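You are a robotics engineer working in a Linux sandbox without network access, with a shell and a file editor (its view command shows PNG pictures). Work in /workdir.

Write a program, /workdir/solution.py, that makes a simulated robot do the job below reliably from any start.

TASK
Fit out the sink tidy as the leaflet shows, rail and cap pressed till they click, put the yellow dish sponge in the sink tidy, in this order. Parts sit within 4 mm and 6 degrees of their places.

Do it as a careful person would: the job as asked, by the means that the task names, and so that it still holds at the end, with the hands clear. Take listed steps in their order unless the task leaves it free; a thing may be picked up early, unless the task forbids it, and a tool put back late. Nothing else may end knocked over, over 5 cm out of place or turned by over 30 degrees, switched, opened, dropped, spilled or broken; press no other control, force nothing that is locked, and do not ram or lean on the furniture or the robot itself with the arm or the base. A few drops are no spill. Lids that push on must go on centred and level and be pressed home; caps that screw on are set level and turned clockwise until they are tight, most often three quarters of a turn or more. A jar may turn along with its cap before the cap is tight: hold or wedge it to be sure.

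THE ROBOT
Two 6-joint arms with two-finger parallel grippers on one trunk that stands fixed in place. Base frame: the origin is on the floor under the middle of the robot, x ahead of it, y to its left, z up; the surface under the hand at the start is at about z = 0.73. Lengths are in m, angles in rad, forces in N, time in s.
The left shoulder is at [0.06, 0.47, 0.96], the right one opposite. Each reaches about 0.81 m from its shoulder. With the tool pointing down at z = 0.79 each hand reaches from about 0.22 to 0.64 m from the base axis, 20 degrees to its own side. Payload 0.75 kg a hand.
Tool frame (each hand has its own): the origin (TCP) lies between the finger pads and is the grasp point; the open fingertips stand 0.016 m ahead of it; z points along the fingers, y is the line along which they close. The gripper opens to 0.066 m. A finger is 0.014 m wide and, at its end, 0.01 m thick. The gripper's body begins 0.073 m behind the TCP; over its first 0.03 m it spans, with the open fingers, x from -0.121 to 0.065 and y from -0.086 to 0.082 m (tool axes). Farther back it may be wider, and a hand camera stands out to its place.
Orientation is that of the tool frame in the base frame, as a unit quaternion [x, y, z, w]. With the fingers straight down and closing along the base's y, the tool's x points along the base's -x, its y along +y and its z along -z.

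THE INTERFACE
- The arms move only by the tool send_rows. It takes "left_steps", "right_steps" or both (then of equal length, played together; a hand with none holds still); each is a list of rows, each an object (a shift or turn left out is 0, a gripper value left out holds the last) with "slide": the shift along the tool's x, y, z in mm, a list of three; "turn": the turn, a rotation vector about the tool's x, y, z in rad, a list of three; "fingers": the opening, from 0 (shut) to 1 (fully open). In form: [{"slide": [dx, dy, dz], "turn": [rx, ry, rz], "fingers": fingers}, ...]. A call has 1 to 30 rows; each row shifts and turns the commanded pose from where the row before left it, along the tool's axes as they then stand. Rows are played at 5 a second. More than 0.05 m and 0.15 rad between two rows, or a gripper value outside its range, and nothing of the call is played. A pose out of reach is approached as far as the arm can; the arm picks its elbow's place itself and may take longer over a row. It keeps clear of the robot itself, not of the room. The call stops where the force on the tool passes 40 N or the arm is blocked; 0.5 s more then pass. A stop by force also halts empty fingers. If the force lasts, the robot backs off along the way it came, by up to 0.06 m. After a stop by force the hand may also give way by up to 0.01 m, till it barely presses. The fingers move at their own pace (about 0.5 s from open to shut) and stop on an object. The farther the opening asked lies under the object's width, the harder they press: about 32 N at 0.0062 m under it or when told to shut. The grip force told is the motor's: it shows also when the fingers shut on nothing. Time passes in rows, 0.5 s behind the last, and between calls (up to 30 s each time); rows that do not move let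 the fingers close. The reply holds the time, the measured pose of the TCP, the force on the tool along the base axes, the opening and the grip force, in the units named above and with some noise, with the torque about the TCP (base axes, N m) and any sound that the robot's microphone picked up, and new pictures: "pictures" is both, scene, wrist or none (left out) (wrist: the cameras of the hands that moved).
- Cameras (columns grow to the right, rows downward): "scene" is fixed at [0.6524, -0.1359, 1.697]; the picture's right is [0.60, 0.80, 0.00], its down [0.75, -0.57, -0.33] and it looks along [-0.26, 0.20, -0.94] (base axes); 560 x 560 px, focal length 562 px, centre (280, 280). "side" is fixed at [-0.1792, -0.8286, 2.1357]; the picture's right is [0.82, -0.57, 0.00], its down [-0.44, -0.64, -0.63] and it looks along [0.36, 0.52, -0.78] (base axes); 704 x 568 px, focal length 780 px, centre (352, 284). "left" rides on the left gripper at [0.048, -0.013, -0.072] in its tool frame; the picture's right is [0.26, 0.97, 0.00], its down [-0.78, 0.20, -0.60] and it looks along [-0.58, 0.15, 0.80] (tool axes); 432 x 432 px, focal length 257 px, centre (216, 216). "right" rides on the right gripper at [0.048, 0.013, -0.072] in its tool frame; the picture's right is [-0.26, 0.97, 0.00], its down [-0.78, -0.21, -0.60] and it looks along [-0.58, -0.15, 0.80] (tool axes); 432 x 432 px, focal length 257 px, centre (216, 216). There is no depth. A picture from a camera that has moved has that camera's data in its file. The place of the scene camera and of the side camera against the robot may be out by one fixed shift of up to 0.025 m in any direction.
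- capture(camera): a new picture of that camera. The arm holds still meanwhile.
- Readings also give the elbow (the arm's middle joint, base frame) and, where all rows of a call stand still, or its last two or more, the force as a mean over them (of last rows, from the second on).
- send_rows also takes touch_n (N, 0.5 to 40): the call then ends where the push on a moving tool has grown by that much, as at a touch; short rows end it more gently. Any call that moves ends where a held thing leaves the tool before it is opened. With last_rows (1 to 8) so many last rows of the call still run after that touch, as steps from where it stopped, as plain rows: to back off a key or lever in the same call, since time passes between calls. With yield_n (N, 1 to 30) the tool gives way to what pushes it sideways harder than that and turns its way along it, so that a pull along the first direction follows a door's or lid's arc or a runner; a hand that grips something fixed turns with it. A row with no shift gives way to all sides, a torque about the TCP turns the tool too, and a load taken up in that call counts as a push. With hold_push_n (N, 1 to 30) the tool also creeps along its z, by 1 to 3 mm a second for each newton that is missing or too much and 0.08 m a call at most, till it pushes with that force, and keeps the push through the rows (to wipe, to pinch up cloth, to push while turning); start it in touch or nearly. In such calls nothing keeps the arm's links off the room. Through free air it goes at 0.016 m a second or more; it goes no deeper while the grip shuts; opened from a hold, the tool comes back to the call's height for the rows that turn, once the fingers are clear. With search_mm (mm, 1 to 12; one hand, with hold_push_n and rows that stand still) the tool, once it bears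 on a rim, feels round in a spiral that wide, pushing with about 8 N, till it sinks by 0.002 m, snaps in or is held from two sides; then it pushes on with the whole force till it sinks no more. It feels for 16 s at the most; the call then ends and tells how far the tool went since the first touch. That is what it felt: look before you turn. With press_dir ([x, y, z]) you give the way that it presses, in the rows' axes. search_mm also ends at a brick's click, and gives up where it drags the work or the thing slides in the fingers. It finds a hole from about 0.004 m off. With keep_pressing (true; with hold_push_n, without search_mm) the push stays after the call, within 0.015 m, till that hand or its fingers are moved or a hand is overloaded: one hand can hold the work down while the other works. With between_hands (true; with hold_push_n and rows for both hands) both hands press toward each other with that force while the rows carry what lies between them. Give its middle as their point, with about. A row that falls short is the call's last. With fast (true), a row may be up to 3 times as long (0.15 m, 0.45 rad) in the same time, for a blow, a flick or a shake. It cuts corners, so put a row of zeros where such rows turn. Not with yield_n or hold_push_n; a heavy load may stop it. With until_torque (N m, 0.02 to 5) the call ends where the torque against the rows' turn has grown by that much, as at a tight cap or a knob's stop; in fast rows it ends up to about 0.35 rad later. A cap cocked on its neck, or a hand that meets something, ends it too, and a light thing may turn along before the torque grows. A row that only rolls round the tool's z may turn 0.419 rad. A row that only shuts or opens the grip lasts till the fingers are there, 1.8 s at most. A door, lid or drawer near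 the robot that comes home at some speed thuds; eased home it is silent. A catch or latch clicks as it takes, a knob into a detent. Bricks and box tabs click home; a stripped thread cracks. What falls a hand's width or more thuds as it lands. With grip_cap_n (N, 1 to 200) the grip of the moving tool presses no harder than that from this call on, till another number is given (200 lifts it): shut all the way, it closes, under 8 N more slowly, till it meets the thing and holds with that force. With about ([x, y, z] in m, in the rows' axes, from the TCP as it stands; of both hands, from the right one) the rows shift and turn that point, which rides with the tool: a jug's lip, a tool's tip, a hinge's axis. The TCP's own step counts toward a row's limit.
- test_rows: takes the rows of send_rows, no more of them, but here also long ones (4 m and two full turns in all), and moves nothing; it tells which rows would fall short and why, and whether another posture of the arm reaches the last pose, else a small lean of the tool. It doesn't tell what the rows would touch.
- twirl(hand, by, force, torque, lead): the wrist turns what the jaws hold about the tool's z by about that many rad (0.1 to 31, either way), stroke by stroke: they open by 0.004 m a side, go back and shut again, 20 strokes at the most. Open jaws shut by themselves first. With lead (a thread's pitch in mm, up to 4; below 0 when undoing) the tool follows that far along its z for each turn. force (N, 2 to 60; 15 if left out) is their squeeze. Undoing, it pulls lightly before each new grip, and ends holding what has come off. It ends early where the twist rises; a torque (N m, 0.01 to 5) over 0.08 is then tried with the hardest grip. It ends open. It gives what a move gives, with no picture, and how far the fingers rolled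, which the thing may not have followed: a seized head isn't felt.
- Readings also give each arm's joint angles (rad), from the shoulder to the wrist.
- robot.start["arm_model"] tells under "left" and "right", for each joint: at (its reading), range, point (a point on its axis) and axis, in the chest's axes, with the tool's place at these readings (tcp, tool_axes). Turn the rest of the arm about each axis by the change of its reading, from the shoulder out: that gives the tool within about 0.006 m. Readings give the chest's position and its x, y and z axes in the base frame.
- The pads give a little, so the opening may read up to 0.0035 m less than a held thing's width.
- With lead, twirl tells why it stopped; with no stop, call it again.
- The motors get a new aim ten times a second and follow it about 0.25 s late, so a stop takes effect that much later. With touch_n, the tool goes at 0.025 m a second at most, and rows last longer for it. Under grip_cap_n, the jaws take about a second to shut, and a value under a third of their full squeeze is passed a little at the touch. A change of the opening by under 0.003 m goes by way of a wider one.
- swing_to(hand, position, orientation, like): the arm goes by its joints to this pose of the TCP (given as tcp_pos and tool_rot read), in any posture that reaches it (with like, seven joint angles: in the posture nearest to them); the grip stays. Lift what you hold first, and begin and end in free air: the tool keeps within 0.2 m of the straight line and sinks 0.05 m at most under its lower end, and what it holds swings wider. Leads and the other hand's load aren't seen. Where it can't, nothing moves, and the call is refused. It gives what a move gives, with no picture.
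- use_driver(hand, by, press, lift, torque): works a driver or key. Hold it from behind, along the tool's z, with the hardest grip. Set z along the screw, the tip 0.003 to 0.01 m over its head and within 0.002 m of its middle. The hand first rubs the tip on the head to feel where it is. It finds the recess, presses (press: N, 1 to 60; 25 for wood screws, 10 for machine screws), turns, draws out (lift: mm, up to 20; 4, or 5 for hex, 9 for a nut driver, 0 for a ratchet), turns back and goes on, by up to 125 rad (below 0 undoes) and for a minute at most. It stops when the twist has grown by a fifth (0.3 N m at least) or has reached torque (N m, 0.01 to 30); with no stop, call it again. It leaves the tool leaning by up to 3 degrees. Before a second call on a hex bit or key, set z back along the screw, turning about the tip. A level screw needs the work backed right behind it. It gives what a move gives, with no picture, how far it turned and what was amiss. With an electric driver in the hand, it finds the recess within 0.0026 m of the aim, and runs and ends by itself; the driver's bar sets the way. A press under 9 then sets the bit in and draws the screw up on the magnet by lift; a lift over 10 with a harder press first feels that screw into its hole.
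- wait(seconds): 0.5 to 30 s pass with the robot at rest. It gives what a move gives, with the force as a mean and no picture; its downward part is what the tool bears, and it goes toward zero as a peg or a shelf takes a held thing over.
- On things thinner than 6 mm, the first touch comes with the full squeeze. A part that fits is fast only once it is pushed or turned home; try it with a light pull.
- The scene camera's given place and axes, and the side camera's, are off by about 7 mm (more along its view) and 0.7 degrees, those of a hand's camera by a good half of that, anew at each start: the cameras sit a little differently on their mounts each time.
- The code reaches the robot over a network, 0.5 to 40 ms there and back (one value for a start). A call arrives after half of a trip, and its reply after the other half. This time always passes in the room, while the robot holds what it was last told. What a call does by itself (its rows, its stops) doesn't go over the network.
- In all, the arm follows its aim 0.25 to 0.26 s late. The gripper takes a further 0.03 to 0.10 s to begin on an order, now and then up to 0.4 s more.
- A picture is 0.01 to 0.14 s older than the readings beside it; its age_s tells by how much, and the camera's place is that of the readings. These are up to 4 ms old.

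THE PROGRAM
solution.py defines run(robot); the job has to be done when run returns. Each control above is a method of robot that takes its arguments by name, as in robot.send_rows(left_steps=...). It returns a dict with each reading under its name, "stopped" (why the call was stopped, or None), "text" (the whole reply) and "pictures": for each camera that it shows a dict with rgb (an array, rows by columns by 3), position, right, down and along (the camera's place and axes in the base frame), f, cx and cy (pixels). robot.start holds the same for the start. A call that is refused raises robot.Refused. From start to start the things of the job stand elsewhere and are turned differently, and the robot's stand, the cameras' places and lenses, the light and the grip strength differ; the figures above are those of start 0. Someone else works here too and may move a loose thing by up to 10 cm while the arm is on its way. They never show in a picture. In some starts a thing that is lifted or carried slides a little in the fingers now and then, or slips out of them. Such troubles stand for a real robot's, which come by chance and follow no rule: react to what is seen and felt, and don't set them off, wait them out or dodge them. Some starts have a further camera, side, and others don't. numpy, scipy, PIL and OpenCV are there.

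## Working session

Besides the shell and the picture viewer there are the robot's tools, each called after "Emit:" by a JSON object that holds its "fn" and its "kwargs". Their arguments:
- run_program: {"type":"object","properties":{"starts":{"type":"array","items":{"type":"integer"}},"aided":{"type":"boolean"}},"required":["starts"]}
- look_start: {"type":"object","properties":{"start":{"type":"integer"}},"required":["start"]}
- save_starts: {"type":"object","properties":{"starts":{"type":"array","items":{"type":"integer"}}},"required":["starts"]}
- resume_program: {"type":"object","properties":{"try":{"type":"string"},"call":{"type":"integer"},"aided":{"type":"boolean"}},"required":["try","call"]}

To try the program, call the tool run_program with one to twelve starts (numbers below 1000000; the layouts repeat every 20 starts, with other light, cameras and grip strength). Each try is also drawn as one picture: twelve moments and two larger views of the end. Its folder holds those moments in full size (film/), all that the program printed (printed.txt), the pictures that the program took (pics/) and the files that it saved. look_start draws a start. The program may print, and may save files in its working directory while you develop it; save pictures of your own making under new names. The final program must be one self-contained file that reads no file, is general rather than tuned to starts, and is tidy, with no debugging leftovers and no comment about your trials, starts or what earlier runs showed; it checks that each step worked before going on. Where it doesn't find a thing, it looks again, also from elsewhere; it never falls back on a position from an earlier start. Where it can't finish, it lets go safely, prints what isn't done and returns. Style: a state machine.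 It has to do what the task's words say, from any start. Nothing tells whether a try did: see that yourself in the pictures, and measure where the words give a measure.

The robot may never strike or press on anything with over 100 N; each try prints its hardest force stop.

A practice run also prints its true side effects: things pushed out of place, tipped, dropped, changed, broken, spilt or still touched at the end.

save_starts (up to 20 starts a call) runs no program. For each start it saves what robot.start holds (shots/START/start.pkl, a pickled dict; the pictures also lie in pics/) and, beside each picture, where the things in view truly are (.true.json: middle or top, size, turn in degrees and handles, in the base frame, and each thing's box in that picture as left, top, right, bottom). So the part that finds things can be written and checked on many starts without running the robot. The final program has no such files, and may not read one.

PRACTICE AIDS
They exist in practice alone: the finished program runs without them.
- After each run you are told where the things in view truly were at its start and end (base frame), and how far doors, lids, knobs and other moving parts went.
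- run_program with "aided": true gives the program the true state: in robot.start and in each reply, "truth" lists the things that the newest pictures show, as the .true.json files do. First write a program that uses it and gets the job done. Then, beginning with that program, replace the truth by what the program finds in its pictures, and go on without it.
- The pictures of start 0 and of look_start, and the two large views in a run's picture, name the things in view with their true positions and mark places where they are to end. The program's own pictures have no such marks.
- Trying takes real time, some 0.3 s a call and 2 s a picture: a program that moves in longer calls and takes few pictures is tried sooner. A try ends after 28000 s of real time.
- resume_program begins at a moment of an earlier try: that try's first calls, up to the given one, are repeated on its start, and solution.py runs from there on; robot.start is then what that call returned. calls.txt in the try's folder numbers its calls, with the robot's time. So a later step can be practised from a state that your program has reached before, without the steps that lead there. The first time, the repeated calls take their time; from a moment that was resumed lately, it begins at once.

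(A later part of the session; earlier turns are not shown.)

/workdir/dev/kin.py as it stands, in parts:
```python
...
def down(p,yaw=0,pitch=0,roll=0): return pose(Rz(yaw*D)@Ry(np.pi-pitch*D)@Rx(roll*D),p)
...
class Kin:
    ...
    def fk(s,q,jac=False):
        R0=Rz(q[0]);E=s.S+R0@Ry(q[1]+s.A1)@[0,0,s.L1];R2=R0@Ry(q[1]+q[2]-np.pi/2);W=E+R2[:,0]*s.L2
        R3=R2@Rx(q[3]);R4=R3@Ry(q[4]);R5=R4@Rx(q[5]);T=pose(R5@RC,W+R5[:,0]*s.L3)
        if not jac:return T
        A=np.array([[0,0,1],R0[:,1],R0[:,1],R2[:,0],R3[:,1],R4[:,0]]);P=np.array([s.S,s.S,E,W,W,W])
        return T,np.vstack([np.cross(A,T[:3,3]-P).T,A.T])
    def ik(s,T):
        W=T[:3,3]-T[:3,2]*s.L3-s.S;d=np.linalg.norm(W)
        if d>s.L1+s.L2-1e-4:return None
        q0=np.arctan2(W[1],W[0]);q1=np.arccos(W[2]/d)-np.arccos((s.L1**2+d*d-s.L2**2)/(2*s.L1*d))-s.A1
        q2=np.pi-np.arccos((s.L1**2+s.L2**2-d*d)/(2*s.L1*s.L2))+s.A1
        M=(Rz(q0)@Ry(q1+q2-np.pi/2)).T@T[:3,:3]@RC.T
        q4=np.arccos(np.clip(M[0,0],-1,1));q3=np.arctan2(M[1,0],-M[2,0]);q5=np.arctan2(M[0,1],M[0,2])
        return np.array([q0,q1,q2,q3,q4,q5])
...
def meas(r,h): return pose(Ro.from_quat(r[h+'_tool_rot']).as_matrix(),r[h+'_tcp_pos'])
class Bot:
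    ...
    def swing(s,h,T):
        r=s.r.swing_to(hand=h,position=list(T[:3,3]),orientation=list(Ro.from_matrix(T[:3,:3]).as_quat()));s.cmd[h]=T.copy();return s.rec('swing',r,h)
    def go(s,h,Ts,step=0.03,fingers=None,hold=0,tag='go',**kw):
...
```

View /workdir/start0/pics/000_scene.png

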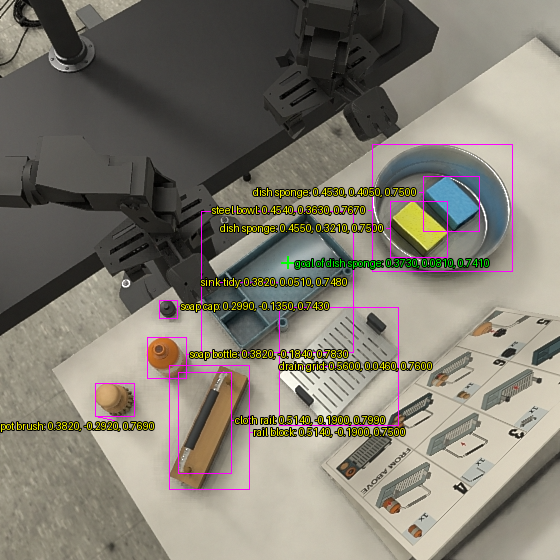

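```bash
cd /workdir && cat dev/ba.py dev/err2.py dev/mont.py tab.py && ./py tab.py && cat shots/0/pics/*scene*.true.json | head -c 5000
```

```text
from lib0 import *
import scipy.sparse as sp, scipy.sparse.linalg as spl
# free camera pose per view, planar object poses per start, mount per start/hand, shared dims
def load(runs):
    V=[]
    for path,s in runs:
        L=pickle.load(open(path,'rb'))
        if isinstance(L,dict): L=[('start',L,None,None)]
        for i,(tag,r,*_) in enumerate(L):
            for n,p in (r.get('pictures') or {}).items():
                if n in HANDS and tag not in('other','self'):
                    v=View(n,p);v.s=s;v.i=i;v.path=path;v.read=meas(r,n);v.w=r[n+'_width'];v.mount0=inv(meas(L[0][1],n))@View(n,L[0][1]['pictures'][n]).given;v.r={k:x for k,x in r.items() if k!='pictures'};v.tag=tag;V.append(v)
    return V
def scene_of(v,O,SH,M):
    tool=v.T@inv(M[v.s,v.name])
    sc=[(SH[n],O[v.s][n]) for n in O[v.s]]+[(SH['f+'],tool@shift(0,v.w/2,0)),(SH['f-'],tool@shift(0,-v.w/2,0))]
    return sc,list(O[v.s])+['f+','f-']
def step(V,O,M,reach,use,dims=(),free=(),sig=None):
    SH={n:Shape(b(DIM)) for n,b in BUILD.items()}
    dP={}
    for n in use:
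        P=[]
        for k in dims:
            d=dict(DIM);d[k]+=.05;P.append((np.vstack([p for _,p in BUILD[n](d)])-SH[n].points)/.05)
        dP[n]=np.array(P).reshape(len(dims),len(SH[n].points),3)
    col={};N=len(dims)
    def C(key,n):
        nonlocal N
        if key not in col: col[key]=N;N+=n
        return col[key]+np.arange(n)
    blocks=[];st={}
    for iv,v in enumerate(V):
        sc,names=scene_of(v,O,SH,M);v.outs=[];v.n=0
        for k,n in enumerate(names):
            if n not in use: continue
            o=Outline(v,sc,k)
            if len(o.pixel)<5: continue
            o.match(v,min(reach,4) if n=='grid' else reach);v.outs.append(o)
            T=sc[k][1];P=apply(T,o.local);z=v.depth(P)
            g=(np.c_[o.normal,-((o.pixel-v.centre)*o.normal).sum(1)/v.f]*(v.f/z)[:,None])@v.T[:3,:3].T
            w=o.quality/(1+(o.offset/max(.5,reach/3))**2)*np.where(np.isin(o.inner,(CHROME,BRISTLE,RIM,STEEL)),.25,1)
            st.setdefault(n,[]).append(np.c_[o.offset,o.quality,o.inner]);v.n+=(o.quality>0).sum()*(n[0]!='f')
            e=SH[n].edges[o.edge];dl=dP[n][:,e[:,0]]*(1-o.along[:,None])+dP[n][:,e[:,1]]*o.along[:,None]
            Jd=np.einsum('dnk,nk->nd',dl,g@T[:3,:3]);Jc=-np.c_[g,np.cross(P-v.T[:3,3],g)]
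            if n[0]=='f':
                tool=v.T@inv(M[v.s,v.name]);Jc=np.c_[Jc[:,:3]@tool[:3,:3],Jc[:,3:]@tool[:3,:3]];cols=np.r_[np.arange(len(dims)),C(('m',v.s,v.name),6)];Jm=np.c_[Jd,Jc]
            else:
                cols=np.r_[np.arange(len(dims)),C(('v',iv),6)];Jm=np.c_[Jd,Jc]
                if n in free: cols=np.r_[cols,C(('o',v.s,n),3)];Jm=np.c_[Jm,g[:,:2],np.cross(P-T[:3,3],g)[:,2]]
            blocks.append((cols,Jm.T@(Jm*w[:,None]),Jm.T@(w*o.offset)))
    H=np.zeros((N,N));b=np.zeros(N)
    for c,h,g in blocks: H[np.ix_(c,c)]+=h;b[c]+=g
    for i,k in enumerate(dims): H[i,i]+=3
    for key,c in col.items():
        if key[0]=='v': v=V[key[1]];e=gap(v.T,v.given);s=np.r_[[.008]*3,[.05]*3]/(3 if reach>6 else 1)
        if key[0]=='m': e=gap(M[key[1:]],[v for v in V if (v.s,v.name)==key[1:]][0].mount0);s=np.r_[[.0025]*3,[.005]*3]
        if key[0]=='o': e=gap(O[key[1]][key[2]],truth(key[1])[key[2]])[[0,1,5]];s=np.array([.0005,.0005,.006])
        i=c+np.arange(len(s));H[i,i]+=1/s**2;b[i]+=e/s**2
    x=np.linalg.solve(H,b)
    for i,k in enumerate(dims): DIM[k]+=x[i]
    for key,c in col.items():
        if key[0]=='v': V[key[1]].T=nudge(V[key[1]].T,x[c:c+6])
        if key[0]=='m': M[key[1:]]=nudge(M[key[1:]],x[c:c+6])
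        if key[0]=='o': O[key[1]][key[2]]=nudge(O[key[1]][key[2]],np.r_[x[c:c+2],0,0,0,x[c+2]])
    print(reach,{n:'%d %.2f %.2f'%(len(a),(a[:,1]>0).mean(),np.median(abs(a[a[:,1]>0,0]))) for n,a in((n,np.vstack(a)) for n,a in st.items())},flush=True)
def rnd(ks): print({k:round(float(DIM[k]),2) for k in ks})
def savedim(): json.dump(DIM,open('/workdir/dev/dim.json','w'))
from ba import *
np.set_printoptions(precision=1)
V,O,M=pickle.load(open('/workdir/dev/st.pkl','rb'))
def skew(p): return np.array([[0,-p[2],p[1]],[p[2],0,-p[0]],[-p[1],p[0],0]])
def feats(k,rd,kind):
    q=k.ik(rd);Jm=k.fk(q,True)[1];F=[Jm*.03]
    if 'b' in kind: F+=[np.vstack([np.eye(3),np.zeros((3,3))])*.003, np.vstack([-skew(rd[:3,3]-[.4,0,.75]),np.eye(3)])*.005]
    if 't' in kind: R=rd[:3,:3];Z=np.zeros((3,3));F+=[np.block([[R*.002,Z],[Z,R*.005]])]
    if 'g' in kind:
        t4=Jm[2,4];t2=Jm[2,2];t1=Jm[2,1]
        F+=[np.c_[Jm[:,1]*(t1+.5),Jm[:,2]*(t2+.3),Jm[:,4]*t4,Jm[:,3]*Jm[2,3]]*.05]
    if 's' in kind: F+=[Jm*(q-np.array([q[0]/abs(q[0]),.6,1.2,0,1.3,0]))*.005]
    return np.hstack(F)
W=np.r_[[1/.0005]*3,[1/.002]*3]
for s,h in [(13,'right'),(13,'left'),(0,'right'),(0,'left'),(6,'right'),(6,'left'),(2,'right')]:
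    k=Kin(h);U=[v for v in V if v.s==s and v.name==h and v.n>450 and abs(k.ik(v.given@inv(v.mount0))[3])<.9]
    E=np.array([gap(v.given@inv(v.mount0),v.T@inv(M[s,h])) for v in U]);print(s,h,len(U))
    for kind in ('','b','bt','btg','btgs'):
        F=np.array([feats(k,v.given@inv(v.mount0),kind) for v in U]);res=[]
        def fit(m):
            A=(F[m]*W[:,None]).reshape(-1,F.shape[2]);return np.linalg.solve(A.T@A+np.eye(F.shape[2]),A.T@(E[m]*W).ravel())
        for i in range(len(U)): res.append(E[i]-F[i]@fit(np.arange(len(U))!=i))
        x=fit(np.ones(len(U),bool))
        print('   %5s'%kind,np.sqrt(np.mean(np.square(res),0))*1e3,x[:6]*.03/DEG if kind in('','bt') else '',x[6:] if kind in('btg',) else '')
import sys,cv2,numpy as np
def montage(ims,out='v/m.png',cols=4,size=None,labels=None,rgb=True):
    ims=[im if size is None else cv2.resize(im,(size,int(size*im.shape[0]/im.shape[1])),interpolation=cv2.INTER_CUBIC if size>im.shape[1] else cv2.INTER_AREA) for im in ims]
    h=max(i.shape[0] for i in ims);w=max(i.shape[1] for i in ims);rows=(len(ims)+cols-1)//cols
    W=np.zeros((rows*h,min(cols,len(ims))*w,3),'u1')
    for k,im in enumerate(ims):
        im=im.copy()
        if im.ndim==2: im=np.dstack([im]*3)
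        cv2.putText(im,str(k if labels is None else labels[k]),(4,16),0,0.5,(255,0,0) if rgb else (0,0,255),1)
        W[k//cols*h:k//cols*h+im.shape[0],k%cols*w:k%cols*w+im.shape[1]]=im
    cv2.imwrite(out,W[...,::-1] if rgb else W)
if __name__=='__main__':
    import os
    fs=sys.argv[3:]
    montage([cv2.imread(f) for f in fs],cols=int(sys.argv[1]),size=int(sys.argv[2]) or None,labels=[os.path.basename(f)[:-4] for f in fs],rgb=False)
import json,pickle,glob,numpy as np
for s in range(20):
    d=pickle.load(open(f'shots/{s}/start.pkl','rb'))
    T={}
    for f in glob.glob(f'shots/{s}/pics/*.true.json'):
        for t in json.load(open(f))['things']:
            key=t['name']+('_top' if 'top' in t else '')+(str(round(t['centre'][1],2)) if t['name']=='dish sponge' else '')
            T[key]=t
    print('---',s,list(d['pictures']),d['left_tcp_pos'],d['right_tcp_pos'],d['chest position'],d['pictures']['scene']['position'],d['pictures']['scene']['f'],d['pictures']['right']['f'],d['pictures']['left']['f'])
    for k in sorted(T):
        t=T[k]
        print('   ',k,t.get('centre',t.get('top')),t.get('size'),t.get('yaw'),t.get('foot_top_z'),t.get('corners',''))
--- 0 ['scene', 'right', 'left', 'side'] [0.3118, 0.1669, 1.0531] [0.3393, -0.0949, 1.0037] [-0.0002, 0.0001, 0.9599] [ 0.6524 -0.1359  1.697 ] 562.0 256.8 256.8
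    cloth rail [0.514, -0.19, 0.799] [0.161, 0.015, 0.123] -60.0 [0.738, 0.86] 
    dish sponge0.32 [0.455, 0.321, 0.75] None None None [[0.41, 0.345, 0.749], [0.414, 0.291, 0.752], [0.501, 0.297, 0.751], [0.496, 0.351, 0.748]]
    dish sponge0.41 [0.453, 0.405, 0.75] None None None [[0.41, 0.433, 0.749], [0.41, 0.379, 0.752], [0.497, 0.377, 0.751], [0.497, 0.431, 0.748]]
    drain grid [0.56, 0.046, 0.76] [0.186, 0.116, 0.06] -83.0 [0.73, 0.79] 
    pot brush [0.382, -0.292, 0.769] [0.051, 0.05, 0.078] -169.0 [0.73, 0.808] 
    rail block [0.514, -0.19, 0.75] [0.19, 0.05, 0.04] -60.0 [0.73, 0.77] 
    sink tidy [0.382, 0.051, 0.748] [0.256, 0.148, 0.036] -88.0 [0.73, 0.766] 
    sink tidy_top [0.373, 0.081, 0.741] [0.172, 0.116] -88.0 None 
    soap bottle [0.382, -0.184, 0.783] [0.052, 0.052, 0.107] -16.0 [0.73, 0.837] 
    soap cap [0.299, -0.135, 0.743] [0.028, 0.028, 0.027] 103.0 [0.73, 0.757] 
    steel bowl [0.454, 0.363, 0.767] [0.25, 0.248, 0.074] -89.0 [0.73, 0.804] 
--- 1 ['scene', 'right', 'left', 'side'] [0.3523, -0.0053, 0.963] [0.4026, -0.3204, 1.0788] [0.0001, -0.0002, 0.9601] [0.0733 0.0354 2.0588] 757.4 256.8 256.8
    cloth rail [0.603, -0.346, 0.799] [0.161, 0.015, 0.123] -93.0 [0.738, 0.86] 
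    dish sponge0.16 [0.436, 0.163, 0.75] None None None [[0.389, 0.182, 0.749], [0.399, 0.129, 0.752], [0.484, 0.143, 0.751], [0.474, 0.196, 0.748]]
    dish sponge0.25 [0.427, 0.246, 0.75] None None None [[0.381, 0.27, 0.749], [0.386, 0.216, 0.752], [0.472, 0.223, 0.751], [0.467, 0.276, 0.748]]
    drain grid [0.585, -0.045, 0.76] [0.186, 0.116, 0.06] 85.0 [0.73, 0.79] 
    leaflet [0.779, -0.057, 0.863] [0.42, 0.193, 0.265] -91.0 [0.73, 0.995] 
    pot brush [0.514, -0.234, 0.769] [0.051, 0.05, 0.078] -104.0 [0.73, 0.808] 
    rail block [0.603, -0.346, 0.75] [0.19, 0.05, 0.04] -93.0 [0.73, 0.77] 
    sink tidy [0.383, -0.138, 0.748] [0.256, 0.148, 0.036] -86.0 [0.73, 0.766] 
    sink tidy_top [0.373, -0.108, 0.741] [0.172, 0.116] -86.0 None 
    soap bottle [0.319, -0.343, 0.783] [0.052, 0.052, 0.107] 93.0 [0.73, 0.837] 
    soap cap [0.515, -0.441, 0.743] [0.028, 0.028, 0.027] 4.0 [0.73, 0.757] 
    steel bowl [0.432, 0.205, 0.767] [0.25, 0.248, 0.074] -83.0 [0.73, 0.804] 
--- 2 ['scene', 'right', 'left', 'side'] [0.3644, 0.2038, 1.0024] [0.3215, -0.1457, 1.0425] [0.0001, -0.0, 0.9601] [-0.0296  0.2136  2.0365] 769.3 256.8 256.8
    cloth rail [0.513, -0.187, 0.799] [0.161, 0.015, 0.123] -68.0 [0.738, 0.86] 
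    dish sponge0.33 [0.403, 0.328, 0.75] None None None [[0.353, 0.342, 0.749], [0.369, 0.29, 0.752], [0.452, 0.314, 0.751], [0.437, 0.365, 0.748]]
    dish sponge0.41 [0.384, 0.41, 0.75] None None None [[0.336, 0.428, 0.749], [0.347, 0.375, 0.752], [0.432, 0.391, 0.751], [0.421, 0.444, 0.748]]
    drain grid [0.519, 0.09, 0.76] [0.186, 0.116, 0.06] -90.0 [0.73, 0.79] 
    leaflet [0.699, 0.116, 0.863] [0.42, 0.193, 0.265] -87.0 [0.73, 0.995] 
    pot brush [0.666, -0.216, 0.769] [0.051, 0.05, 0.078] -129.0 [0.73, 0.808] 
    rail block [0.513, -0.187, 0.75] [0.19, 0.05, 0.04] -68.0 [0.73, 0.77] 
    sink tidy [0.353, 0.044, 0.748] [0.256, 0.148, 0.036] -94.0 [0.73, 0.766] 
    sink tidy_top [0.348, 0.076, 0.741] [0.172, 0.116] -94.0 None 
    soap bottle [0.287, -0.173, 0.783] [0.052, 0.052, 0.107] -168.0 [0.73, 0.837] 
    soap cap [0.313, -0.318, 0.743] [0.028, 0.028, 0.027] -173.0 [0.73, 0.757] 
    steel bowl [0.393, 0.369, 0.767] [0.25, 0.248, 0.074] -77.0 [0.73, 0.804] 
--- 3 ['scene', 'right', 'left', 'side'] [0.3494, 0.0479, 0.964] [0.3254, -0.2635, 1.0845] [0.0001, -0.0001, 0.96] [0.6074 0.0406 1.7476] 488.5 256.8 256.8
    cloth rail [0.593, -0.273, 0.799] [0.161, 0.015, 0.123] -85.0 [0.738, 0.86] 
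    dish sponge0.15 [0.411, 0.149, 0.75] None None None [[0.367, 0.175, 0.749], [0.368, 0.121, 0.752], [0.455, 0.122, 0.751], [0.453, 0.176, 0.748]]
    dish sponge0.23 [0.413, 0.233, 0.75] None None None [[0.369, 0.209, 0.752], [0.455, 0.203, 0.751], [0.458, 0.256, 0.748], [0.372, 0.263, 0.749]]
    drain grid [0.569, -0.06, 0.76] [0.186, 0.116, 0.06] -90.0 [0.73, 0.79] 
    leaflet [0.748, 0.063, 0.863] [0.42, 0.193, 0.265] -87.0 [0.73, 0.995] 
    pot brush [0.593, -0.445, 0.769] [0.051, 0.05, 0.078] 23.0 [0.73, 0.808] 
    rail block [0.593, -0.273, 0.75] [0.19, 0.05, 0.04] -85.0 [0.73, 0.77] 
    sink tidy [0.4, -0.126, 0.748] [0.256, 0.148, 0.036] -88.0 [0.73, 0.766] 
    sink tidy_top [0.39, -0.096, 0.741] [0.172, 0.116] -88.0 None 
    soap bottle [0.433, -0.405, 0.783] [0.052, 0.052, 0.107] -99.0 [0.73, 0.837] 
    soap cap [0.293, -0.305, 0.743] [0.028, 0.028, 0.027] -60.0 [0.73, 0.757] 
    steel bowl [0.412, 0.191, 0.767] [0.25, 0.248, 0.074] -92.0 [0.73, 0.804] 
--- 4 ['scene', 'right', 'left', 'side'] [0.3122, 0.167, 1.0472] [0.2713, -0.0995, 1.0763] [0.0, -0.0001, 0.9598] [0.5358 0.0235 1.7714] 571.7 256.8 256.8
    cloth rail [0.582, -0.196, 0.799] [0.161, 0.015, 0.123] -94.0 [0.738, 0.86] 
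    dish sponge0.31 [0.452, 0.307, 0.75] None None None [[0.403, 0.322, 0.749], [0.418, 0.27, 0.752], [0.501, 0.292, 0.751], [0.487, 0.344, 0.748]]
    dish sponge0.39 [0.434, 0.389, 0.75] None None None [[0.387, 0.408, 0.749], [0.397, 0.355, 0.752], [0.482, 0.37, 0.751], [0.472, 0.423, 0.748]]
    drain grid [0.569, 0.072, 0.76] [0.186, 0.116, 0.06] -85.0 [0.73, 0.79] 
    pot brush [0.425, -0.251, 0.769] [0.051, 0.05, 0.078] 81.0 [0.73, 0.808] 
    sink tidy [0.383, 0.049, 0.748] [0.256, 0.148, 0.036] -92.0 [0.73, 0.766] 
    sink tidy_top [0.377, 0.081, 0.741] [0.172, 0.116] -92.0 None 
    soap bottle [0.372, -0.169, 0.783] [0.052, 0.052, 0.107] 101.0 [0.73, 0.837] 
    soap cap [0.45, -0.136, 0.743] [0.028, 0.028, 0.027] 138.0 [0.73, 0.757] 
    steel bowl [0.443, 0.348, 0.767] [0.25, 0.248, 0.074] -78.0 [0.73, 0.804] 
--- 5 ['scene', 'right', 'left', 'side'] [0.396, 0.2553, 1.0356] [0.3567, -0.6783, 1.0336] [-0.0001, -0.0, 0.96] [ 0.2048 -0.4377  1.8301] 769.3 256.8 256.8
    cloth rail [0.648, -0.159, 0.799] [0.161, 0.015, 0.123] -85.0 [0.738, 0.86] 
    dish sponge0.38 [0.491, 0.381, 0.75] None None None [[0.447, 0.407, 0.749], [0.449, 0.353, 0.752], [0.535, 0.354, 0.751], [0.534, 0.408, 0.748]]
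    dish sponge0.47 [0.494, 0.465, 0.75] None None None [[0.449, 0.441, 0.752], [0.536, 0.434, 0.751], [0.539, 0.488, 0.748], [0.453, 0.495, 0.749]]
    drain grid [0.616, 0.149, 0.76] [0.186, 0.116, 0.06] -92.0 [0.73, 0.79] 
    pot brush [0.546, -0.158, 0.769] [0.051, 0.05, 0.078] -59.0 [0.73, 0.808] 
    sink tidy [0.438, 0.106, 0.748] [0.256, 0.148, 0.036] -101.0 [0.73, 0.766] 
    sink tidy_top [0.435, 0.138, 0.741] [0.172, 0.116] -101.0 None 
    soap bottle [0.414, -0.144, 0.783] [0.052, 0.052, 0.107] -69.0 [0.73, 0.837] 
    soap cap [0.496, -0.236, 0.743] [0.028, 0.028, 0.027] 14.0 [0.73, 0.757] 
    steel bowl [0.493, 0.423, 0.767] [0.25, 0.248, 0.074] -92.0 [0.73, 0.804] 
--- 6 ['scene', 'right', 'left', 'side'] [0.3414, 0.0907, 1.0077] [0.3328, -0.2538, 1.0811] [-0.0001, 0.0001, 0.9601] [ 0.6608 -0.0866  1.7442] 600.1 256.8 256.8
    cloth rail [0.608, -0.257, 0.799] [0.161, 0.015, 0.123] -81.0 [0.738, 0.86] 
    dish sponge0.2 [0.496, 0.205, 0.75] None None None [[0.451, 0.181, 0.752], [0.537, 0.175, 0.751], [0.541, 0.228, 0.748], [0.454, 0.235, 0.749]]
    dish sponge0.29 [0.506, 0.288, 0.75] None None None [[0.459, 0.269, 0.752], [0.545, 0.254, 0.751], [0.553, 0.308, 0.748], [0.468, 0.322, 0.749]]
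    drain grid [0.588, -0.034, 0.76] [0.186, 0.116, 0.06] -94.0 [0.73, 0.79] 
    pot brush [0.454, -0.397, 0.769] [0.051, 0.05, 0.078] 148.0 [0.73, 0.808] 
    rail block [0.608, -0.257, 0.75] [0.19, 0.05, 0.04] -81.0 [0.73, 0.77] 
    sink tidy [0.415, -0.053, 0.748] [0.256, 0.148, 0.036] -87.0 [0.73, 0.766] 
< truncated lines 200-227 >
...  soap bottle [0.353, -0.367, 0.783] [0.052, 0.052, 0.107] 55.0 [0.73, 0.837] 
    soap cap [0.386, -0.446, 0.743] [0.028, 0.028, 0.027] 162.0 [0.73, 0.757] 
    steel bowl [0.462, 0.208, 0.767] [0.25, 0.248, 0.074] -79.0 [0.73, 0.804] 
--- 9 ['scene', 'right', 'left', 'side'] [0.3513, 0.0227, 1.0082] [0.4033, -0.4003, 1.0709] [-0.0, 0.0, 0.9601] [ 0.0908 -0.2223  1.7064] 539.1 256.8 256.8
    cloth rail [0.571, -0.279, 0.799] [0.161, 0.015, 0.123] -93.0 [0.738, 0.86] 
    dish sponge0.15 [0.408, 0.147, 0.75] None None None [[0.361, 0.167, 0.749], [0.37, 0.113, 0.752], [0.456, 0.127, 0.751], [0.446, 0.18, 0.748]]
    dish sponge0.23 [0.399, 0.23, 0.75] None None None [[0.353, 0.254, 0.749], [0.358, 0.2, 0.752], [0.444, 0.207, 0.751], [0.439, 0.26, 0.748]]
    drain grid [0.538, -0.061, 0.76] [0.186, 0.116, 0.06] -90.0 [0.73, 0.79] 
    leaflet [0.728, -0.044, 0.863] [0.42, 0.193, 0.265] -89.0 [0.73, 0.995] 
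    pot brush [0.465, -0.365, 0.769] [0.051, 0.05, 0.078] 14.0 [0.73, 0.808] 
    rail block [0.571, -0.279, 0.75] [0.19, 0.05, 0.04] -93.0 [0.73, 0.77] 
    sink tidy [0.371, -0.144, 0.748] [0.256, 0.148, 0.036] -90.0 [0.73, 0.766] 
    sink tidy_top [0.362, -0.113, 0.741] [0.172, 0.116] -90.0 None 
    soap bottle [0.281, -0.367, 0.783] [0.052, 0.052, 0.107] 80.0 [0.73, 0.837] 
    soap cap [0.356, -0.348, 0.743] [0.028, 0.028, 0.027] 103.0 [0.73, 0.757] 
    steel bowl [0.403, 0.189, 0.767] [0.25, 0.248, 0.074] -83.0 [0.73, 0.804] 
--- 10 ['scene', 'right', 'left', 'side'] [0.2847, 0.0514, 1.0382] [0.3578, -0.2155, 1.0346] [-0.0, -0.0001, 0.9602] [ 0.1865 -0.3326  2.0125] 752.5 256.8 256.8
    cloth rail [0.638, -0.26, 0.799] [0.161, 0.015, 0.123] -77.0 [0.738, 0.86] 
    dish sponge0.24 [0.544, 0.244, 0.75] None None None [[0.5, 0.271, 0.749], [0.501, 0.217, 0.752], [0.588, 0.218, 0.751], [0.587, 0.272, 0.748]]
    drain grid [0.614, 0.027, 0.76] [0.186, 0.116, 0.06] -97.0 [0.73, 0.79] 
    pot brush [0.537, -0.307, 0.769] [0.051, 0.05, 0.078] -164.0 [0.73, 0.808] 
    rail block [0.638, -0.26, 0.75] [0.19, 0.05, 0.04] -77.0 [0.73, 0.77] 
    sink tidy [0.448, -0.055, 0.748] [0.256, 0.148, 0.036] -91.0 [0.73, 0.766] 
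    sink tidy_top [0.44, -0.024, 0.741] [0.172, 0.116] -91.0 None 
    soap bottle [0.433, -0.291, 0.783] [0.052, 0.052, 0.107] 15.0 [0.73, 0.837] 
    soap cap [0.623, -0.11, 0.743] [0.028, 0.028, 0.027] -147.0 [0.73, 0.757] 
--- 11 ['scene', 'right', 'left', 'side'] [0.3516, 0.0187, 0.9629] [0.4107, -0.3077, 1.0701] [-0.0001, -0.0001, 0.9599] [0.21   0.0447 1.7099] 546.8 256.8 256.8
    cloth rail [0.56, -0.25, 0.799] [0.161, 0.015, 0.123] -86.0 [0.738, 0.86] 
    dish sponge0.2 [0.422, 0.204, 0.75] None None None [[0.374, 0.221, 0.749], [0.386, 0.168, 0.752], [0.471, 0.187, 0.751], [0.458, 0.24, 0.748]]
    dish sponge0.29 [0.408, 0.287, 0.75] None None None [[0.361, 0.308, 0.749], [0.369, 0.254, 0.752], [0.455, 0.266, 0.751], [0.447, 0.319, 0.748]]
    drain grid [0.53, -0.03, 0.76] [0.186, 0.116, 0.06] 90.0 [0.73, 0.79] 
    leaflet [0.722, 0.012, 0.863] [0.42, 0.193, 0.265] -89.0 [0.73, 0.995] 
    pot brush [0.273, -0.308, 0.769] [0.051, 0.05, 0.078] -162.0 [0.73, 0.808] 
    rail block [0.56, -0.25, 0.75] [0.19, 0.05, 0.04] -86.0 [0.73, 0.77] 
    sink tidy [0.34, -0.084, 0.748] [0.256, 0.148, 0.036] 76.0 [0.73, 0.766] 
    sink tidy_top [0.34, -0.116, 0.741] [0.172, 0.116] 76.0 None 
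    soap bottle [0.395, -0.289, 0.783] [0.052, 0.052, 0.107] -134.0 [0.73, 0.837] 
    soap cap [0.484, -0.357, 0.743] [0.028, 0.028, 0.027] -122.0 [0.73, 0.757] 
    steel bowl [0.415, 0.245, 0.767] [0.25, 0.248, 0.074] -80.0 [0.73, 0.804] 
--- 12 ['scene', 'right', 'left', 'side'] [0.3503, 0.032, 0.9633] [0.3919, -0.3148, 1.0124] [-0.0002, 0.0001, 0.9601] [0.0602 0.0818 2.0217] 769.3 256.8 256.8
    cloth rail [0.58, -0.361, 0.799] [0.161, 0.015, 0.123] -85.0 [0.738, 0.86] 
    dish sponge0.19 [0.445, 0.192, 0.75] None None None [[0.397, 0.209, 0.749], [0.409, 0.157, 0.752], [0.494, 0.175, 0.751], [0.482, 0.228, 0.748]]
    dish sponge0.28 [0.432, 0.275, 0.75] None None None [[0.385, 0.297, 0.749], [0.392, 0.243, 0.752], [0.478, 0.254, 0.751], [0.471, 0.307, 0.748]]
    drain grid [0.577, -0.051, 0.76] [0.186, 0.116, 0.06] -87.0 [0.73, 0.79] 
    leaflet [0.761, -0.058, 0.863] [0.42, 0.193, 0.265] -89.0 [0.73, 0.995] 
    pot brush [0.427, -0.441, 0.769] [0.051, 0.05, 0.078] -56.0 [0.73, 0.808] 
    rail block [0.58, -0.361, 0.75] [0.19, 0.05, 0.04] -85.0 [0.73, 0.77] 
    sink tidy [0.414, -0.085, 0.748] [0.256, 0.148, 0.036] -93.0 [0.73, 0.766] 
    sink tidy_top [0.407, -0.053, 0.741] [0.172, 0.116] -93.0 None 
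    soap bottle [0.345, -0.29, 0.783] [0.052, 0.052, 0.107] 103.0 [0.73, 0.837] 
    soap cap [0.386, -0.365, 0.743] [0.028, 0.028, 0.027] -49.0 [0.73, 0.757] 
    steel bowl [0.438, 0.234, 0.767] [0.25, 0.248, 0.074] -81.0 [0.73, 0.804] 
--- 13 ['scene', 'right', 'left', 'side'] [0.3309, 0.1261, 1.0425] [0.399, -0.2128, 1.0012] [0.0002, 0.0, 0.9598] [ 0.0799 -0.1834  1.6839] 562.9 256.8 256.8
    cloth rail [0.476, -0.255, 0.799] [0.161, 0.015, 0.123] -91.0 [0.738, 0.86] 
    dish sponge0.26 [0.335, 0.262, 0.75] None None None [[0.291, 0.237, 0.752], [0.378, 0.234, 0.751], [0.379, 0.288, 0.748], [0.292, 0.291, 0.749]]
    dish sponge0.35 [0.342, 0.346, 0.75] None None None [[0.296, 0.324, 0.752], [0.382, 0.314, 0.751], [0.388, 0.367, 0.748], [0.302, 0.378, 0.749]]
    drain grid [0.474, 0.061, 0.76] [0.186, 0.116, 0.06] -90.0 [0.73, 0.79] 
    leaflet [0.646, 0.033, 0.863] [0.42, 0.193, 0.265] -90.0 [0.73, 0.995] 
    pot brush [0.354, -0.227, 0.769] [0.051, 0.05, 0.078] 133.0 [0.73, 0.808] 
    rail block [0.476, -0.255, 0.75] [0.19, 0.05, 0.04] -91.0 [0.73, 0.77] 
    sink tidy [0.308, -0.002, 0.748] [0.256, 0.148, 0.036] -89.0 [0.73, 0.766] 
    sink tidy_top [0.299, 0.029, 0.741] [0.172, 0.116] -89.0 None 
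    soap bottle [0.268, -0.224, 0.783] [0.052, 0.052, 0.107] -82.0 [0.73, 0.837] 
    soap cap [0.228, -0.325, 0.743] [0.028, 0.028, 0.027] -137.0 [0.73, 0.757] 
    steel bowl [0.338, 0.304, 0.767] [0.25, 0.248, 0.074] -95.0 [0.73, 0.804] 
--- 14 ['scene', 'right', 'left', 'side'] [0.2789, 0.078, 1.0711] [0.3023, -0.1839, 1.0718] [-0.0, 0.0, 0.96] [0.5115 0.0102 1.733 ] 603.4 256.8 256.8
    cloth rail [0.579, -0.164, 0.799] [0.161, 0.015, 0.123] -80.0 [0.738, 0.86] 
    dish sponge0.32 [0.478, 0.321, 0.75] None None None [[0.43, 0.338, 0.749], [0.442, 0.285, 0.752], [0.527, 0.304, 0.751], [0.514, 0.356, 0.748]]
    drain grid [0.568, 0.055, 0.76] [0.186, 0.116, 0.06] -90.0 [0.73, 0.79] 
    pot brush [0.331, -0.201, 0.769] [0.051, 0.05, 0.078] 92.0 [0.73, 0.808] 
    rail block [0.579, -0.164, 0.75] [0.19, 0.05, 0.04] -80.0 [0.73, 0.77] 
    sink tidy [0.409, -0.003, 0.748] [0.256, 0.148, 0.036] 86.0 [0.73, 0.766] 
    sink tidy_top [0.415, -0.035, 0.741] [0.172, 0.116] 86.0 None 
    soap bottle [0.436, -0.3, 0.783] [0.052, 0.052, 0.107] 162.0 [0.73, 0.837] 
    soap cap [0.405, -0.194, 0.743] [0.028, 0.028, 0.027] 112.0 [0.73, 0.757] 
--- 15 ['scene', 'right', 'left', 'side'] [0.3417, 0.0879, 0.9932] [0.3921, -0.2644, 1.0181] [-0.0002, 0.0, 0.9601] [0.3459 0.0135 1.7247] 627.4 256.8 256.8
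    cloth rail [0.543, -0.308, 0.799] [0.161, 0.015, 0.123] -93.0 [0.738, 0.86] 
    dish sponge0.24 [0.395, 0.24, 0.75] None None None [[0.346, 0.253, 0.749], [0.362, 0.201, 0.752], [0.445, 0.226, 0.751], [0.429, 0.278, 0.748]]
    dish sponge0.32 [0.375, 0.321, 0.75] None None None [[0.327, 0.339, 0.749], [0.338, 0.286, 0.752], [0.423, 0.304, 0.751], [0.412, 0.356, 0.748]]
    drain grid [0.519, -0.031, 0.76] [0.186, 0.116, 0.06] -91.0 [0.73, 0.79] 
    leaflet [0.713, 0.016, 0.863] [0.42, 0.193, 0.265] -85.0 [0.73, 0.995] 
    pot brush [0.392, -0.287, 0.769] [0.051, 0.05, 0.078] -144.0 [0.73, 0.808] 
    rail block [0.543, -0.308, 0.75] [0.19, 0.05, 0.04] -93.0 [0.73, 0.77] 
    sink tidy [0.342, -0.043, 0.748] [0.256, 0.148, 0.036] -95.0 [0.73, 0.766] 
    sink tidy_top [0.336, -0.011, 0.741] [0.172, 0.116] -95.0 None 
    soap bottle [0.305, -0.281, 0.783] [0.052, 0.052, 0.107] 164.0 [0.73, 0.837] 
    soap cap [0.354, -0.368, 0.743] [0.028, 0.028, 0.027] 136.0 [0.73, 0.757] 
    steel bowl [0.385, 0.28, 0.767] [0.25, 0.248, 0.074] -76.0 [0.73, 0.804] 
--- 16 ['scene', 'right', 'left', 'side'] [0.3513, 0.027, 0.9632] [0.4137, -0.3917, 1.0546] [-0.0002, 0.0001, 0.9602] [ 0.2602 -0.0331  1.7461] 619.2 256.8 256.8
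    cloth rail [0.577, -0.285, 0.799] [0.161, 0.015, 0.123] -111.0 [0.738, 0.86] 
    dish sponge0.18 [0.444, 0.184, 0.75] None None None [[0.399, 0.161, 0.752], [0.485, 0.154, 0.751], [0.489, 0.208, 0.748], [0.402, 0.215, 0.749]]
    dish sponge0.27 [0.455, 0.268, 0.75] None None None [[0.408, 0.249, 0.752], [0.493, 0.234, 0.751], [0.502, 0.287, 0.748], [0.417, 0.302, 0.749]]
    drain grid [0.571, -0.065, 0.76] [0.186, 0.116, 0.06] -93.0 [0.73, 0.79] 
    leaflet [0.776, -0.015, 0.863] [0.42, 0.193, 0.265] -89.0 [0.73, 0.995] 
    pot brush [0.46, -0.44, 0.769] [0.051, 0.05, 0.078] -166.0 [0.73, 0.808] 
    rail block [0.577, -0.285, 0.75] [0.19, 0.05, 0.04] -111.0 [0.73, 0.77] 
    sink tidy [0.374, -0.093, 0.748] [0.256, 0.148, 0.036] -83.0 [0.73, 0.766] 
    sink tidy_top [0.362, -0.063, 0.741] [0.172, 0.116] -83.0 None 
    soap bottle [0.433, -0.279, 0.783] [0.052, 0.052, 0.107] 11.0 [0.73, 0.837] 
    soap cap [0.441, -0.37, 0.743] [0.028, 0.028, 0.027] -178.0 [0.73, 0.757] 
    steel bowl [0.449, 0.226, 0.767] [0.25, 0.248, 0.074] -98.0 [0.73, 0.804] 
--- 17 ['scene', 'right', 'left', 'side'] [0.335, 0.1124, 1.0254] [0.3162, -0.7246, 0.9926] [0.0001, -0.0001, 0.9601] [ 0.4937 -0.069   1.8925] 646.2 256.8 256.8
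    cloth rail [0.536, -0.176, 0.799] [0.161, 0.015, 0.123] -79.0 [0.738, 0.86] 
    dish sponge0.34 [0.384, 0.336, 0.75] None None None [[0.34, 0.362, 0.749], [0.342, 0.309, 0.752], [0.428, 0.31, 0.751], [0.427, 0.364, 0.748]]
    dish sponge0.42 [0.387, 0.42, 0.75] None None None [[0.342, 0.396, 0.752], [0.429, 0.39, 0.751], [0.432, 0.444, 0.748], [0.345, 0.45, 0.749]]
    drain grid [0.52, 0.064, 0.76] [0.186, 0.116, 0.06] -88.0 [0.73, 0.79] 
    leaflet [0.701, 0.101, 0.863] [0.42, 0.193, 0.265] -91.0 [0.73, 0.995] 
    pot brush [0.673, -0.169, 0.769] [0.051, 0.05, 0.078] -127.0 [0.73, 0.808] 
    rail block [0.536, -0.176, 0.75] [0.19, 0.05, 0.04] -79.0 [0.73, 0.77] 
    sink tidy [0.339, 0.004, 0.748] [0.256, 0.148, 0.036] -101.0 [0.73, 0.766] 
    sink tidy_top [0.337, 0.036, 0.741] [0.172, 0.116] -101.0 None 
    soap bottle [0.352, -0.235, 0.783] [0.052, 0.052, 0.107] -166.0 [0.73, 0.837] 
    soap cap [0.409, -0.304, 0.743] [0.028, 0.028, 0.027] -16.0 [0.73, 0.757] 
    steel bowl [0.386, 0.378, 0.767] [0.25, 0.248, 0.074] -92.0 [0.73, 0.804] 
--- 18 ['scene', 'right', 'left', 'side'] [0.3532, 0.2238, 1.0446] [0.346, -0.0644, 0.997] [0.0, -0.0001, 0.9601] [ 0.0947 -0.1468  1.7524] 660.3 256.8 256.8
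    cloth rail [0.454, -0.093, 0.799] [0.161, 0.015, 0.123] -84.0 [0.738, 0.86] 
    dish sponge0.38 [0.335, 0.382, 0.75] None None None [[0.291, 0.409, 0.749], [0.292, 0.355, 0.752], [0.379, 0.355, 0.751], [0.377, 0.409, 0.748]]
    dish sponge0.47 [0.338, 0.466, 0.75] None None None [[0.293, 0.442, 0.752], [0.379, 0.436, 0.751], [0.383, 0.489, 0.748], [0.296, 0.496, 0.749]]
    drain grid [0.485, 0.145, 0.76] [0.186, 0.116, 0.06] -102.0 [0.73, 0.79] 
    leaflet [0.676, 0.228, 0.863] [0.42, 0.193, 0.265] -89.0 [0.73, 0.995] 
    pot brush [0.313, -0.275, 0.769] [0.051, 0.05, 0.078] 167.0 [0.73, 0.808] 
    rail block [0.454, -0.093, 0.75] [0.19, 0.05, 0.04] -84.0 [0.73, 0.77] 
    sink tidy [0.294, 0.054, 0.748] [0.256, 0.148, 0.036] -96.0 [0.73, 0.766] 
    sink tidy_top [0.289, 0.086, 0.741] [0.172, 0.116] -96.0 None 
    soap bottle [0.333, -0.196, 0.783] [0.052, 0.052, 0.107] -83.0 [0.73, 0.837] 
    soap cap [0.219, -0.162, 0.743] [0.028, 0.028, 0.027] 135.0 [0.73, 0.757] 
    steel bowl [0.336, 0.424, 0.767] [0.25, 0.248, 0.074] -92.0 [0.73, 0.804] 
--- 19 ['scene', 'right', 'left', 'side'] [0.3433, 0.0814, 0.9646] [0.3951, -0.244, 0.9977] [-0.0, 0.0001, 0.9601] [0.1862 0.1126 1.6319] 545.2 256.8 256.8
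    cloth rail [0.639, -0.209, 0.799] [0.161, 0.015, 0.123] -99.0 [0.738, 0.86] 
    dish sponge0.26 [0.519, 0.256, 0.75] None None None [[0.471, 0.275, 0.749], [0.481, 0.222, 0.752], [0.567, 0.238, 0.751], [0.556, 0.291, 0.748]]
    dish sponge0.34 [0.507, 0.34, 0.75] None None None [[0.461, 0.362, 0.749], [0.467, 0.309, 0.752], [0.553, 0.317, 0.751], [0.547, 0.37, 0.748]]
    drain grid [0.619, 0.04, 0.76] [0.186, 0.116, 0.06] -90.0 [0.73, 0.79] 
    pot brush [0.381, -0.279, 0.769] [0.051, 0.05, 0.078] 173.0 [0.73, 0.808] 
    rail block [0.639, -0.209, 0.75] [0.19, 0.05, 0.04] -99.0 [0.73, 0.77] 
    sink tidy [0.442, -0.051, 0.748] [0.256, 0.148, 0.036] 104.0 [0.73, 0.766] 
    sink tidy_top [0.457, -0.079, 0.741] [0.172, 0.116] 104.0 None 
    soap bottle [0.473, -0.282, 0.783] [0.052, 0.052, 0.107] 40.0 [0.73, 0.837] 
    soap cap [0.565, -0.261, 0.743] [0.028, 0.028, 0.027] 177.0 [0.73, 0.757] 
    steel bowl [0.513, 0.298, 0.767] [0.25, 0.248, 0.074] -82.0 [0.73, 0.804] 
{"time_s": 0.0, "things": [{"name": "sink tidy", "centre": [0.382, 0.051, 0.748], "size": [0.256, 0.148, 0.036], "yaw": -88.0, "tilt": 0, "foot_top_z": [0.73, 0.766], "box": [201, 211, 353, 352]}, {"name": "drain grid", "centre": [0.56, 0.046, 0.76], "size": [0.186, 0.116, 0.06], "yaw": -83.0, "tilt": 0, "foot_top_z": [0.73, 0.79], "box": [279, 307, 398, 425]}, {"name": "soap bottle", "centre": [0.382, -0.184, 0.783], "size": [0.052, 0.052, 0.107], "yaw": -16.0, "tilt": 0, "foot_top_z": [0.73, 0.837], "box": [147, 337, 186, 378]}, {"name": "pot brush", "centre": [0.382, -0.292, 0.769], "size": [0.051, 0.05, 0.078], "yaw": -169.0, "tilt": 0, "foot_top_z": [0.73, 0.808], "box": [95, 383, 134, 416]}, {"name": "cloth rail", "centre": [0.514, -0.19, 0.799], "size": [0.161, 0.015, 0.123], "yaw": -60.0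, "tilt": 0, "foot_top_z": [0.738, 0.86], "box": [178, 372, 231, 473]}, {"name": "soap cap", "centre": [0.299, -0.135, 0.743], "size": [0.028, 0.028, 0.027], "yaw": 103.0, "tilt": 0, "foot_top_z": [0.73, 0.757], "box": [159, 300, 177, 318]}, {"name": "dish sponge", "centre": [0.455, 0.321, 0.75], "corners": [[0.41, 0.345, 0.749], [0.414, 0.291, 0.752], [0.501, 0.297, 0.751], [0.496, 0.351, 0.748]], "top_z": 0.766, "box": [390, 201, 447, 257]}, {"name": "sink tidy", "top": [0.373, 0.081, 0.741], "size": [0.172, 0.116], "yaw": -88.0}, {"name": "rail block", "centre": [0.514, -0.19, 0.75], "size": [0.19, 0.05, 0.04], "yaw": -60.0, "tilt": 0, "foot_top_z": [0.73, 0.77], "box": [169, 365, 249, 489]}, {"name": "steel bowl", "centre": [0.454, 0.363, 0.767], "size": [0.25, 0.248, 0.074], "yaw": -89.0, "tilt": 0, "foot_top_z": [0.73, 0.804], "box": [372, 144, 512, 271]}, {"name": "dish sponge", "centre": [0.453, 0.405, 0.75], "corners": [[0.41, 0.433, 0.749], [0.41, 0.379, 0.752], [0.497, 0.377, 0.751], [0.497, 0.431, 0.748]], "top_z": 0.766, "box": [423, 176, 479, 231]}]}
```

```bash
cd /workdir && cat dev/kin.py > solution.py && cat >> solution.py <<'E'
def run(robot):
    b=Bot(robot);h='right';k=b.kin[h];out=[]
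    b.swing('left',down((0.3,0.45,1.05),-20))
    for T in (down((0.40,-0.1,0.93),20,0),down((0.55,-0.1,0.93),30,30),down((0.3,-0.3,0.93),0,0)):
        b.swing(h,T);q0=k.ik(T);d=np.zeros(6)
        sg=np.array([1,1,-1,1,1,1]);st=np.array([2,3,3,2,2,2])*1e-3
        for s in [1]*14+[0,0]+[-1]*18+[0,0]+[1]*16+[0]:
            d=d+s*sg*st
            r=b.go(h,k.fk(q0+d),hold=0)
            q=k.ik(meas(r,h));out.append(np.r_[r['time_s'],d*sg*1e3,(q-q0)*sg*1e3,r[h+'_wrist_force']])
            print(out[-1].round(1))
    pickle.dump(out,open('ramp.pkl','wb'))
E
```

```text
(no output)
```

Emit:
{"fn": "run_program", "kwargs": {"starts": [13]}}

```text
start 13: the program ran to its end; ended at 126 s after 163 calls; force stops 0; side effects: none; picture: runs/007_start13/film.png
truly, at the start (base frame, m): sink tidy middle [0.308, -0.002, 0.748], turned -89.0 degrees; drain grid middle [0.474, 0.061, 0.76], turned -90.0 degrees; soap bottle middle [0.268, -0.224, 0.783], turned -82.0 degrees; pot brush middle [0.354, -0.227, 0.769], turned 133.0 degrees; cloth rail middle [0.476, -0.255, 0.799], turned -91.0 degrees; soap cap middle [0.228, -0.325, 0.743], turned -137.0 degrees; dish sponge middle [0.335, 0.262, 0.75]; sink tidy top [0.299, 0.029, 0.741], turned -89.0 degrees; rail block middle [0.476, -0.255, 0.75], turned -91.0 degrees; steel bowl middle [0.338, 0.304, 0.767], turned -95.0 degrees; dish sponge middle [0.342, 0.346, 0.75]; leaflet middle [0.646, 0.033, 0.863], turned -90.0 degrees
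truly, at the end (base frame, m): sink tidy middle [0.308, -0.002, 0.748], turned -89.0 degrees; drain grid middle [0.474, 0.061, 0.76], turned -90.0 degrees; soap bottle middle [0.268, -0.224, 0.783], turned -82.0 degrees; pot brush middle [0.354, -0.227, 0.769], turned 133.0 degrees; cloth rail middle [0.476, -0.255, 0.799], turned -91.0 degrees; soap cap middle [0.228, -0.325, 0.743], turned -137.0 degrees; dish sponge middle [0.335, 0.262, 0.75]; sink tidy top [0.299, 0.029, 0.741], turned -89.0 degrees; rail block middle [0.476, -0.255, 0.75], turned -91.0 degrees; dish sponge middle [0.342, 0.346, 0.75]; steel bowl middle [0.338, 0.304, 0.767], turned -95.0 degrees
  25.2   4.6   2.2   2.6   6.8   5.6   3.8   0.1]
[108.    2.    3.    3.    2.    2.    2.    7.8  23.7   2.9   2.2   2.4   6.8   6.8   5.   -0.1]
[108.8   0.    0.    0.    0.    0.    0.    4.2  18.   -3.1   2.6  -0.6   1.    5.1   5.7   0.1]
[109.5  -2.   -3.   -3.   -2.   -2.   -2.    4.1  17.6  -3.5   2.6  -0.7   0.9   5.2   6.   -0.5]
[110.2  -4.   -6.   -6.   -4.   -4.   -4.    0.6  15.4  -5.3   2.5  -0.2  -2.6   6.3   5.6  -0.5]
[111.   -6.   -9.   -9.   -6.   -6.   -6.    1.5  10.6  -9.8  -8.2  -3.   -0.7   5.3   5.1   0.2]
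[111.7  -8.  -12.  -12.   -8.   -8.   -8.    1.4  10.2 -10.3  -8.2  -3.1  -0.8   4.6   4.2  -0.7]
[112.5  -8.  -12.  -12.   -8.   -8.   -8.    1.1  10.  -10.5  -8.2  -3.1  -1.1   4.9   4.1  -0.7]
[113.2  -8.  -12.  -12.   -8.   -8.   -8.    0.9   9.8 -10.7  -8.2  -3.1  -1.4   4.8   4.4  -1.3]
[114.   -6.   -9.   -9.   -6.   -6.   -6.    1.1   9.7 -11.2  -8.2  -3.5  -1.2   5.    3.5   0.9]
[114.7  -4.   -6.   -6.   -4.   -4.   -4.    0.8   9.5 -11.4  -8.2  -3.5  -1.4   2.    1.3  -1.3]
[115.5  -2.   -3.   -3.   -2.   -2.   -2.   -0.1   8.4 -12.2  -2.   -2.3  -7.2   0.3   1.5  -0.8]
[116.2   0.   -0.   -0.    0.    0.    0.   -0.4   9.4 -11.2  -0.7  -0.6  -8.1   0.6   0.1  -1.4]
[116.9   2.    3.    3.    2.    2.    2.    0.1   9.6 -10.6  -1.1   2.6   0.6  -0.8  -1.9  -1.6]
[117.7   4.    6.    6.    4.    4.    4.   -0.    8.8 -10.7   3.9   2.6   4.2  -2.9  -2.1  -0.9]
[118.4   6.    9.    9.    6.    6.    6.   -0.7  11.2  -9.2   5.2   3.3   3.   -4.7  -4.3  -0.9]
[119.2   8.   12.   12.    8.    8.    8.    0.7  12.6  -6.2   5.2   5.    2.3  -4.6  -4.1  -1.6]
[119.9  10.   15.   15.   10.   10.   10.    6.9  15.9  -5.1   3.5   3.8   7.3  -4.8  -5.6  -1. ]
[120.8  12.   18.   18.   12.   12.   12.    7.4  18.9  -2.6   9.8   4.3   6.9  -4.9  -3.9  -2.1]
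[121.5  14.   21.   21.   14.   14.   14.   10.8  20.6  -0.3   9.4   7.6  12.5  -4.6  -4.8  -0.9]
[122.4  16.   24.   24.   16.   16.   16.    9.8  24.7   0.4  16.9   6.7  10.   -4.5  -4.4  -1.2]
[123.1  18.   27.   27.   18.   18.   18.   12.6  28.3   5.9  17.1   8.6  14.8  -4.7  -4.   -0.8]
[123.9  20.   30.   30.   20.   20.   20.   15.9  35.9  13.7  15.8  17.   20.8  -5.   -5.5  -1. ]
[124.6  22.   33.   33.   22.   22.   22.   21.5  39.   19.   15.5  22.   26.5  -3.9  -5.2  -1.9]
[125.3  24.   36.   36.   24.   24.   24.   22.   39.5  19.1  23.6  21.2  27.4  -5.3  -4.7  -1.3]
[126.1  24.   36.   36.   24.   24.   24.   22.1  39.8  19.8  23.6  21.6  27.5  -4.8  -4.8  -0.4]
```

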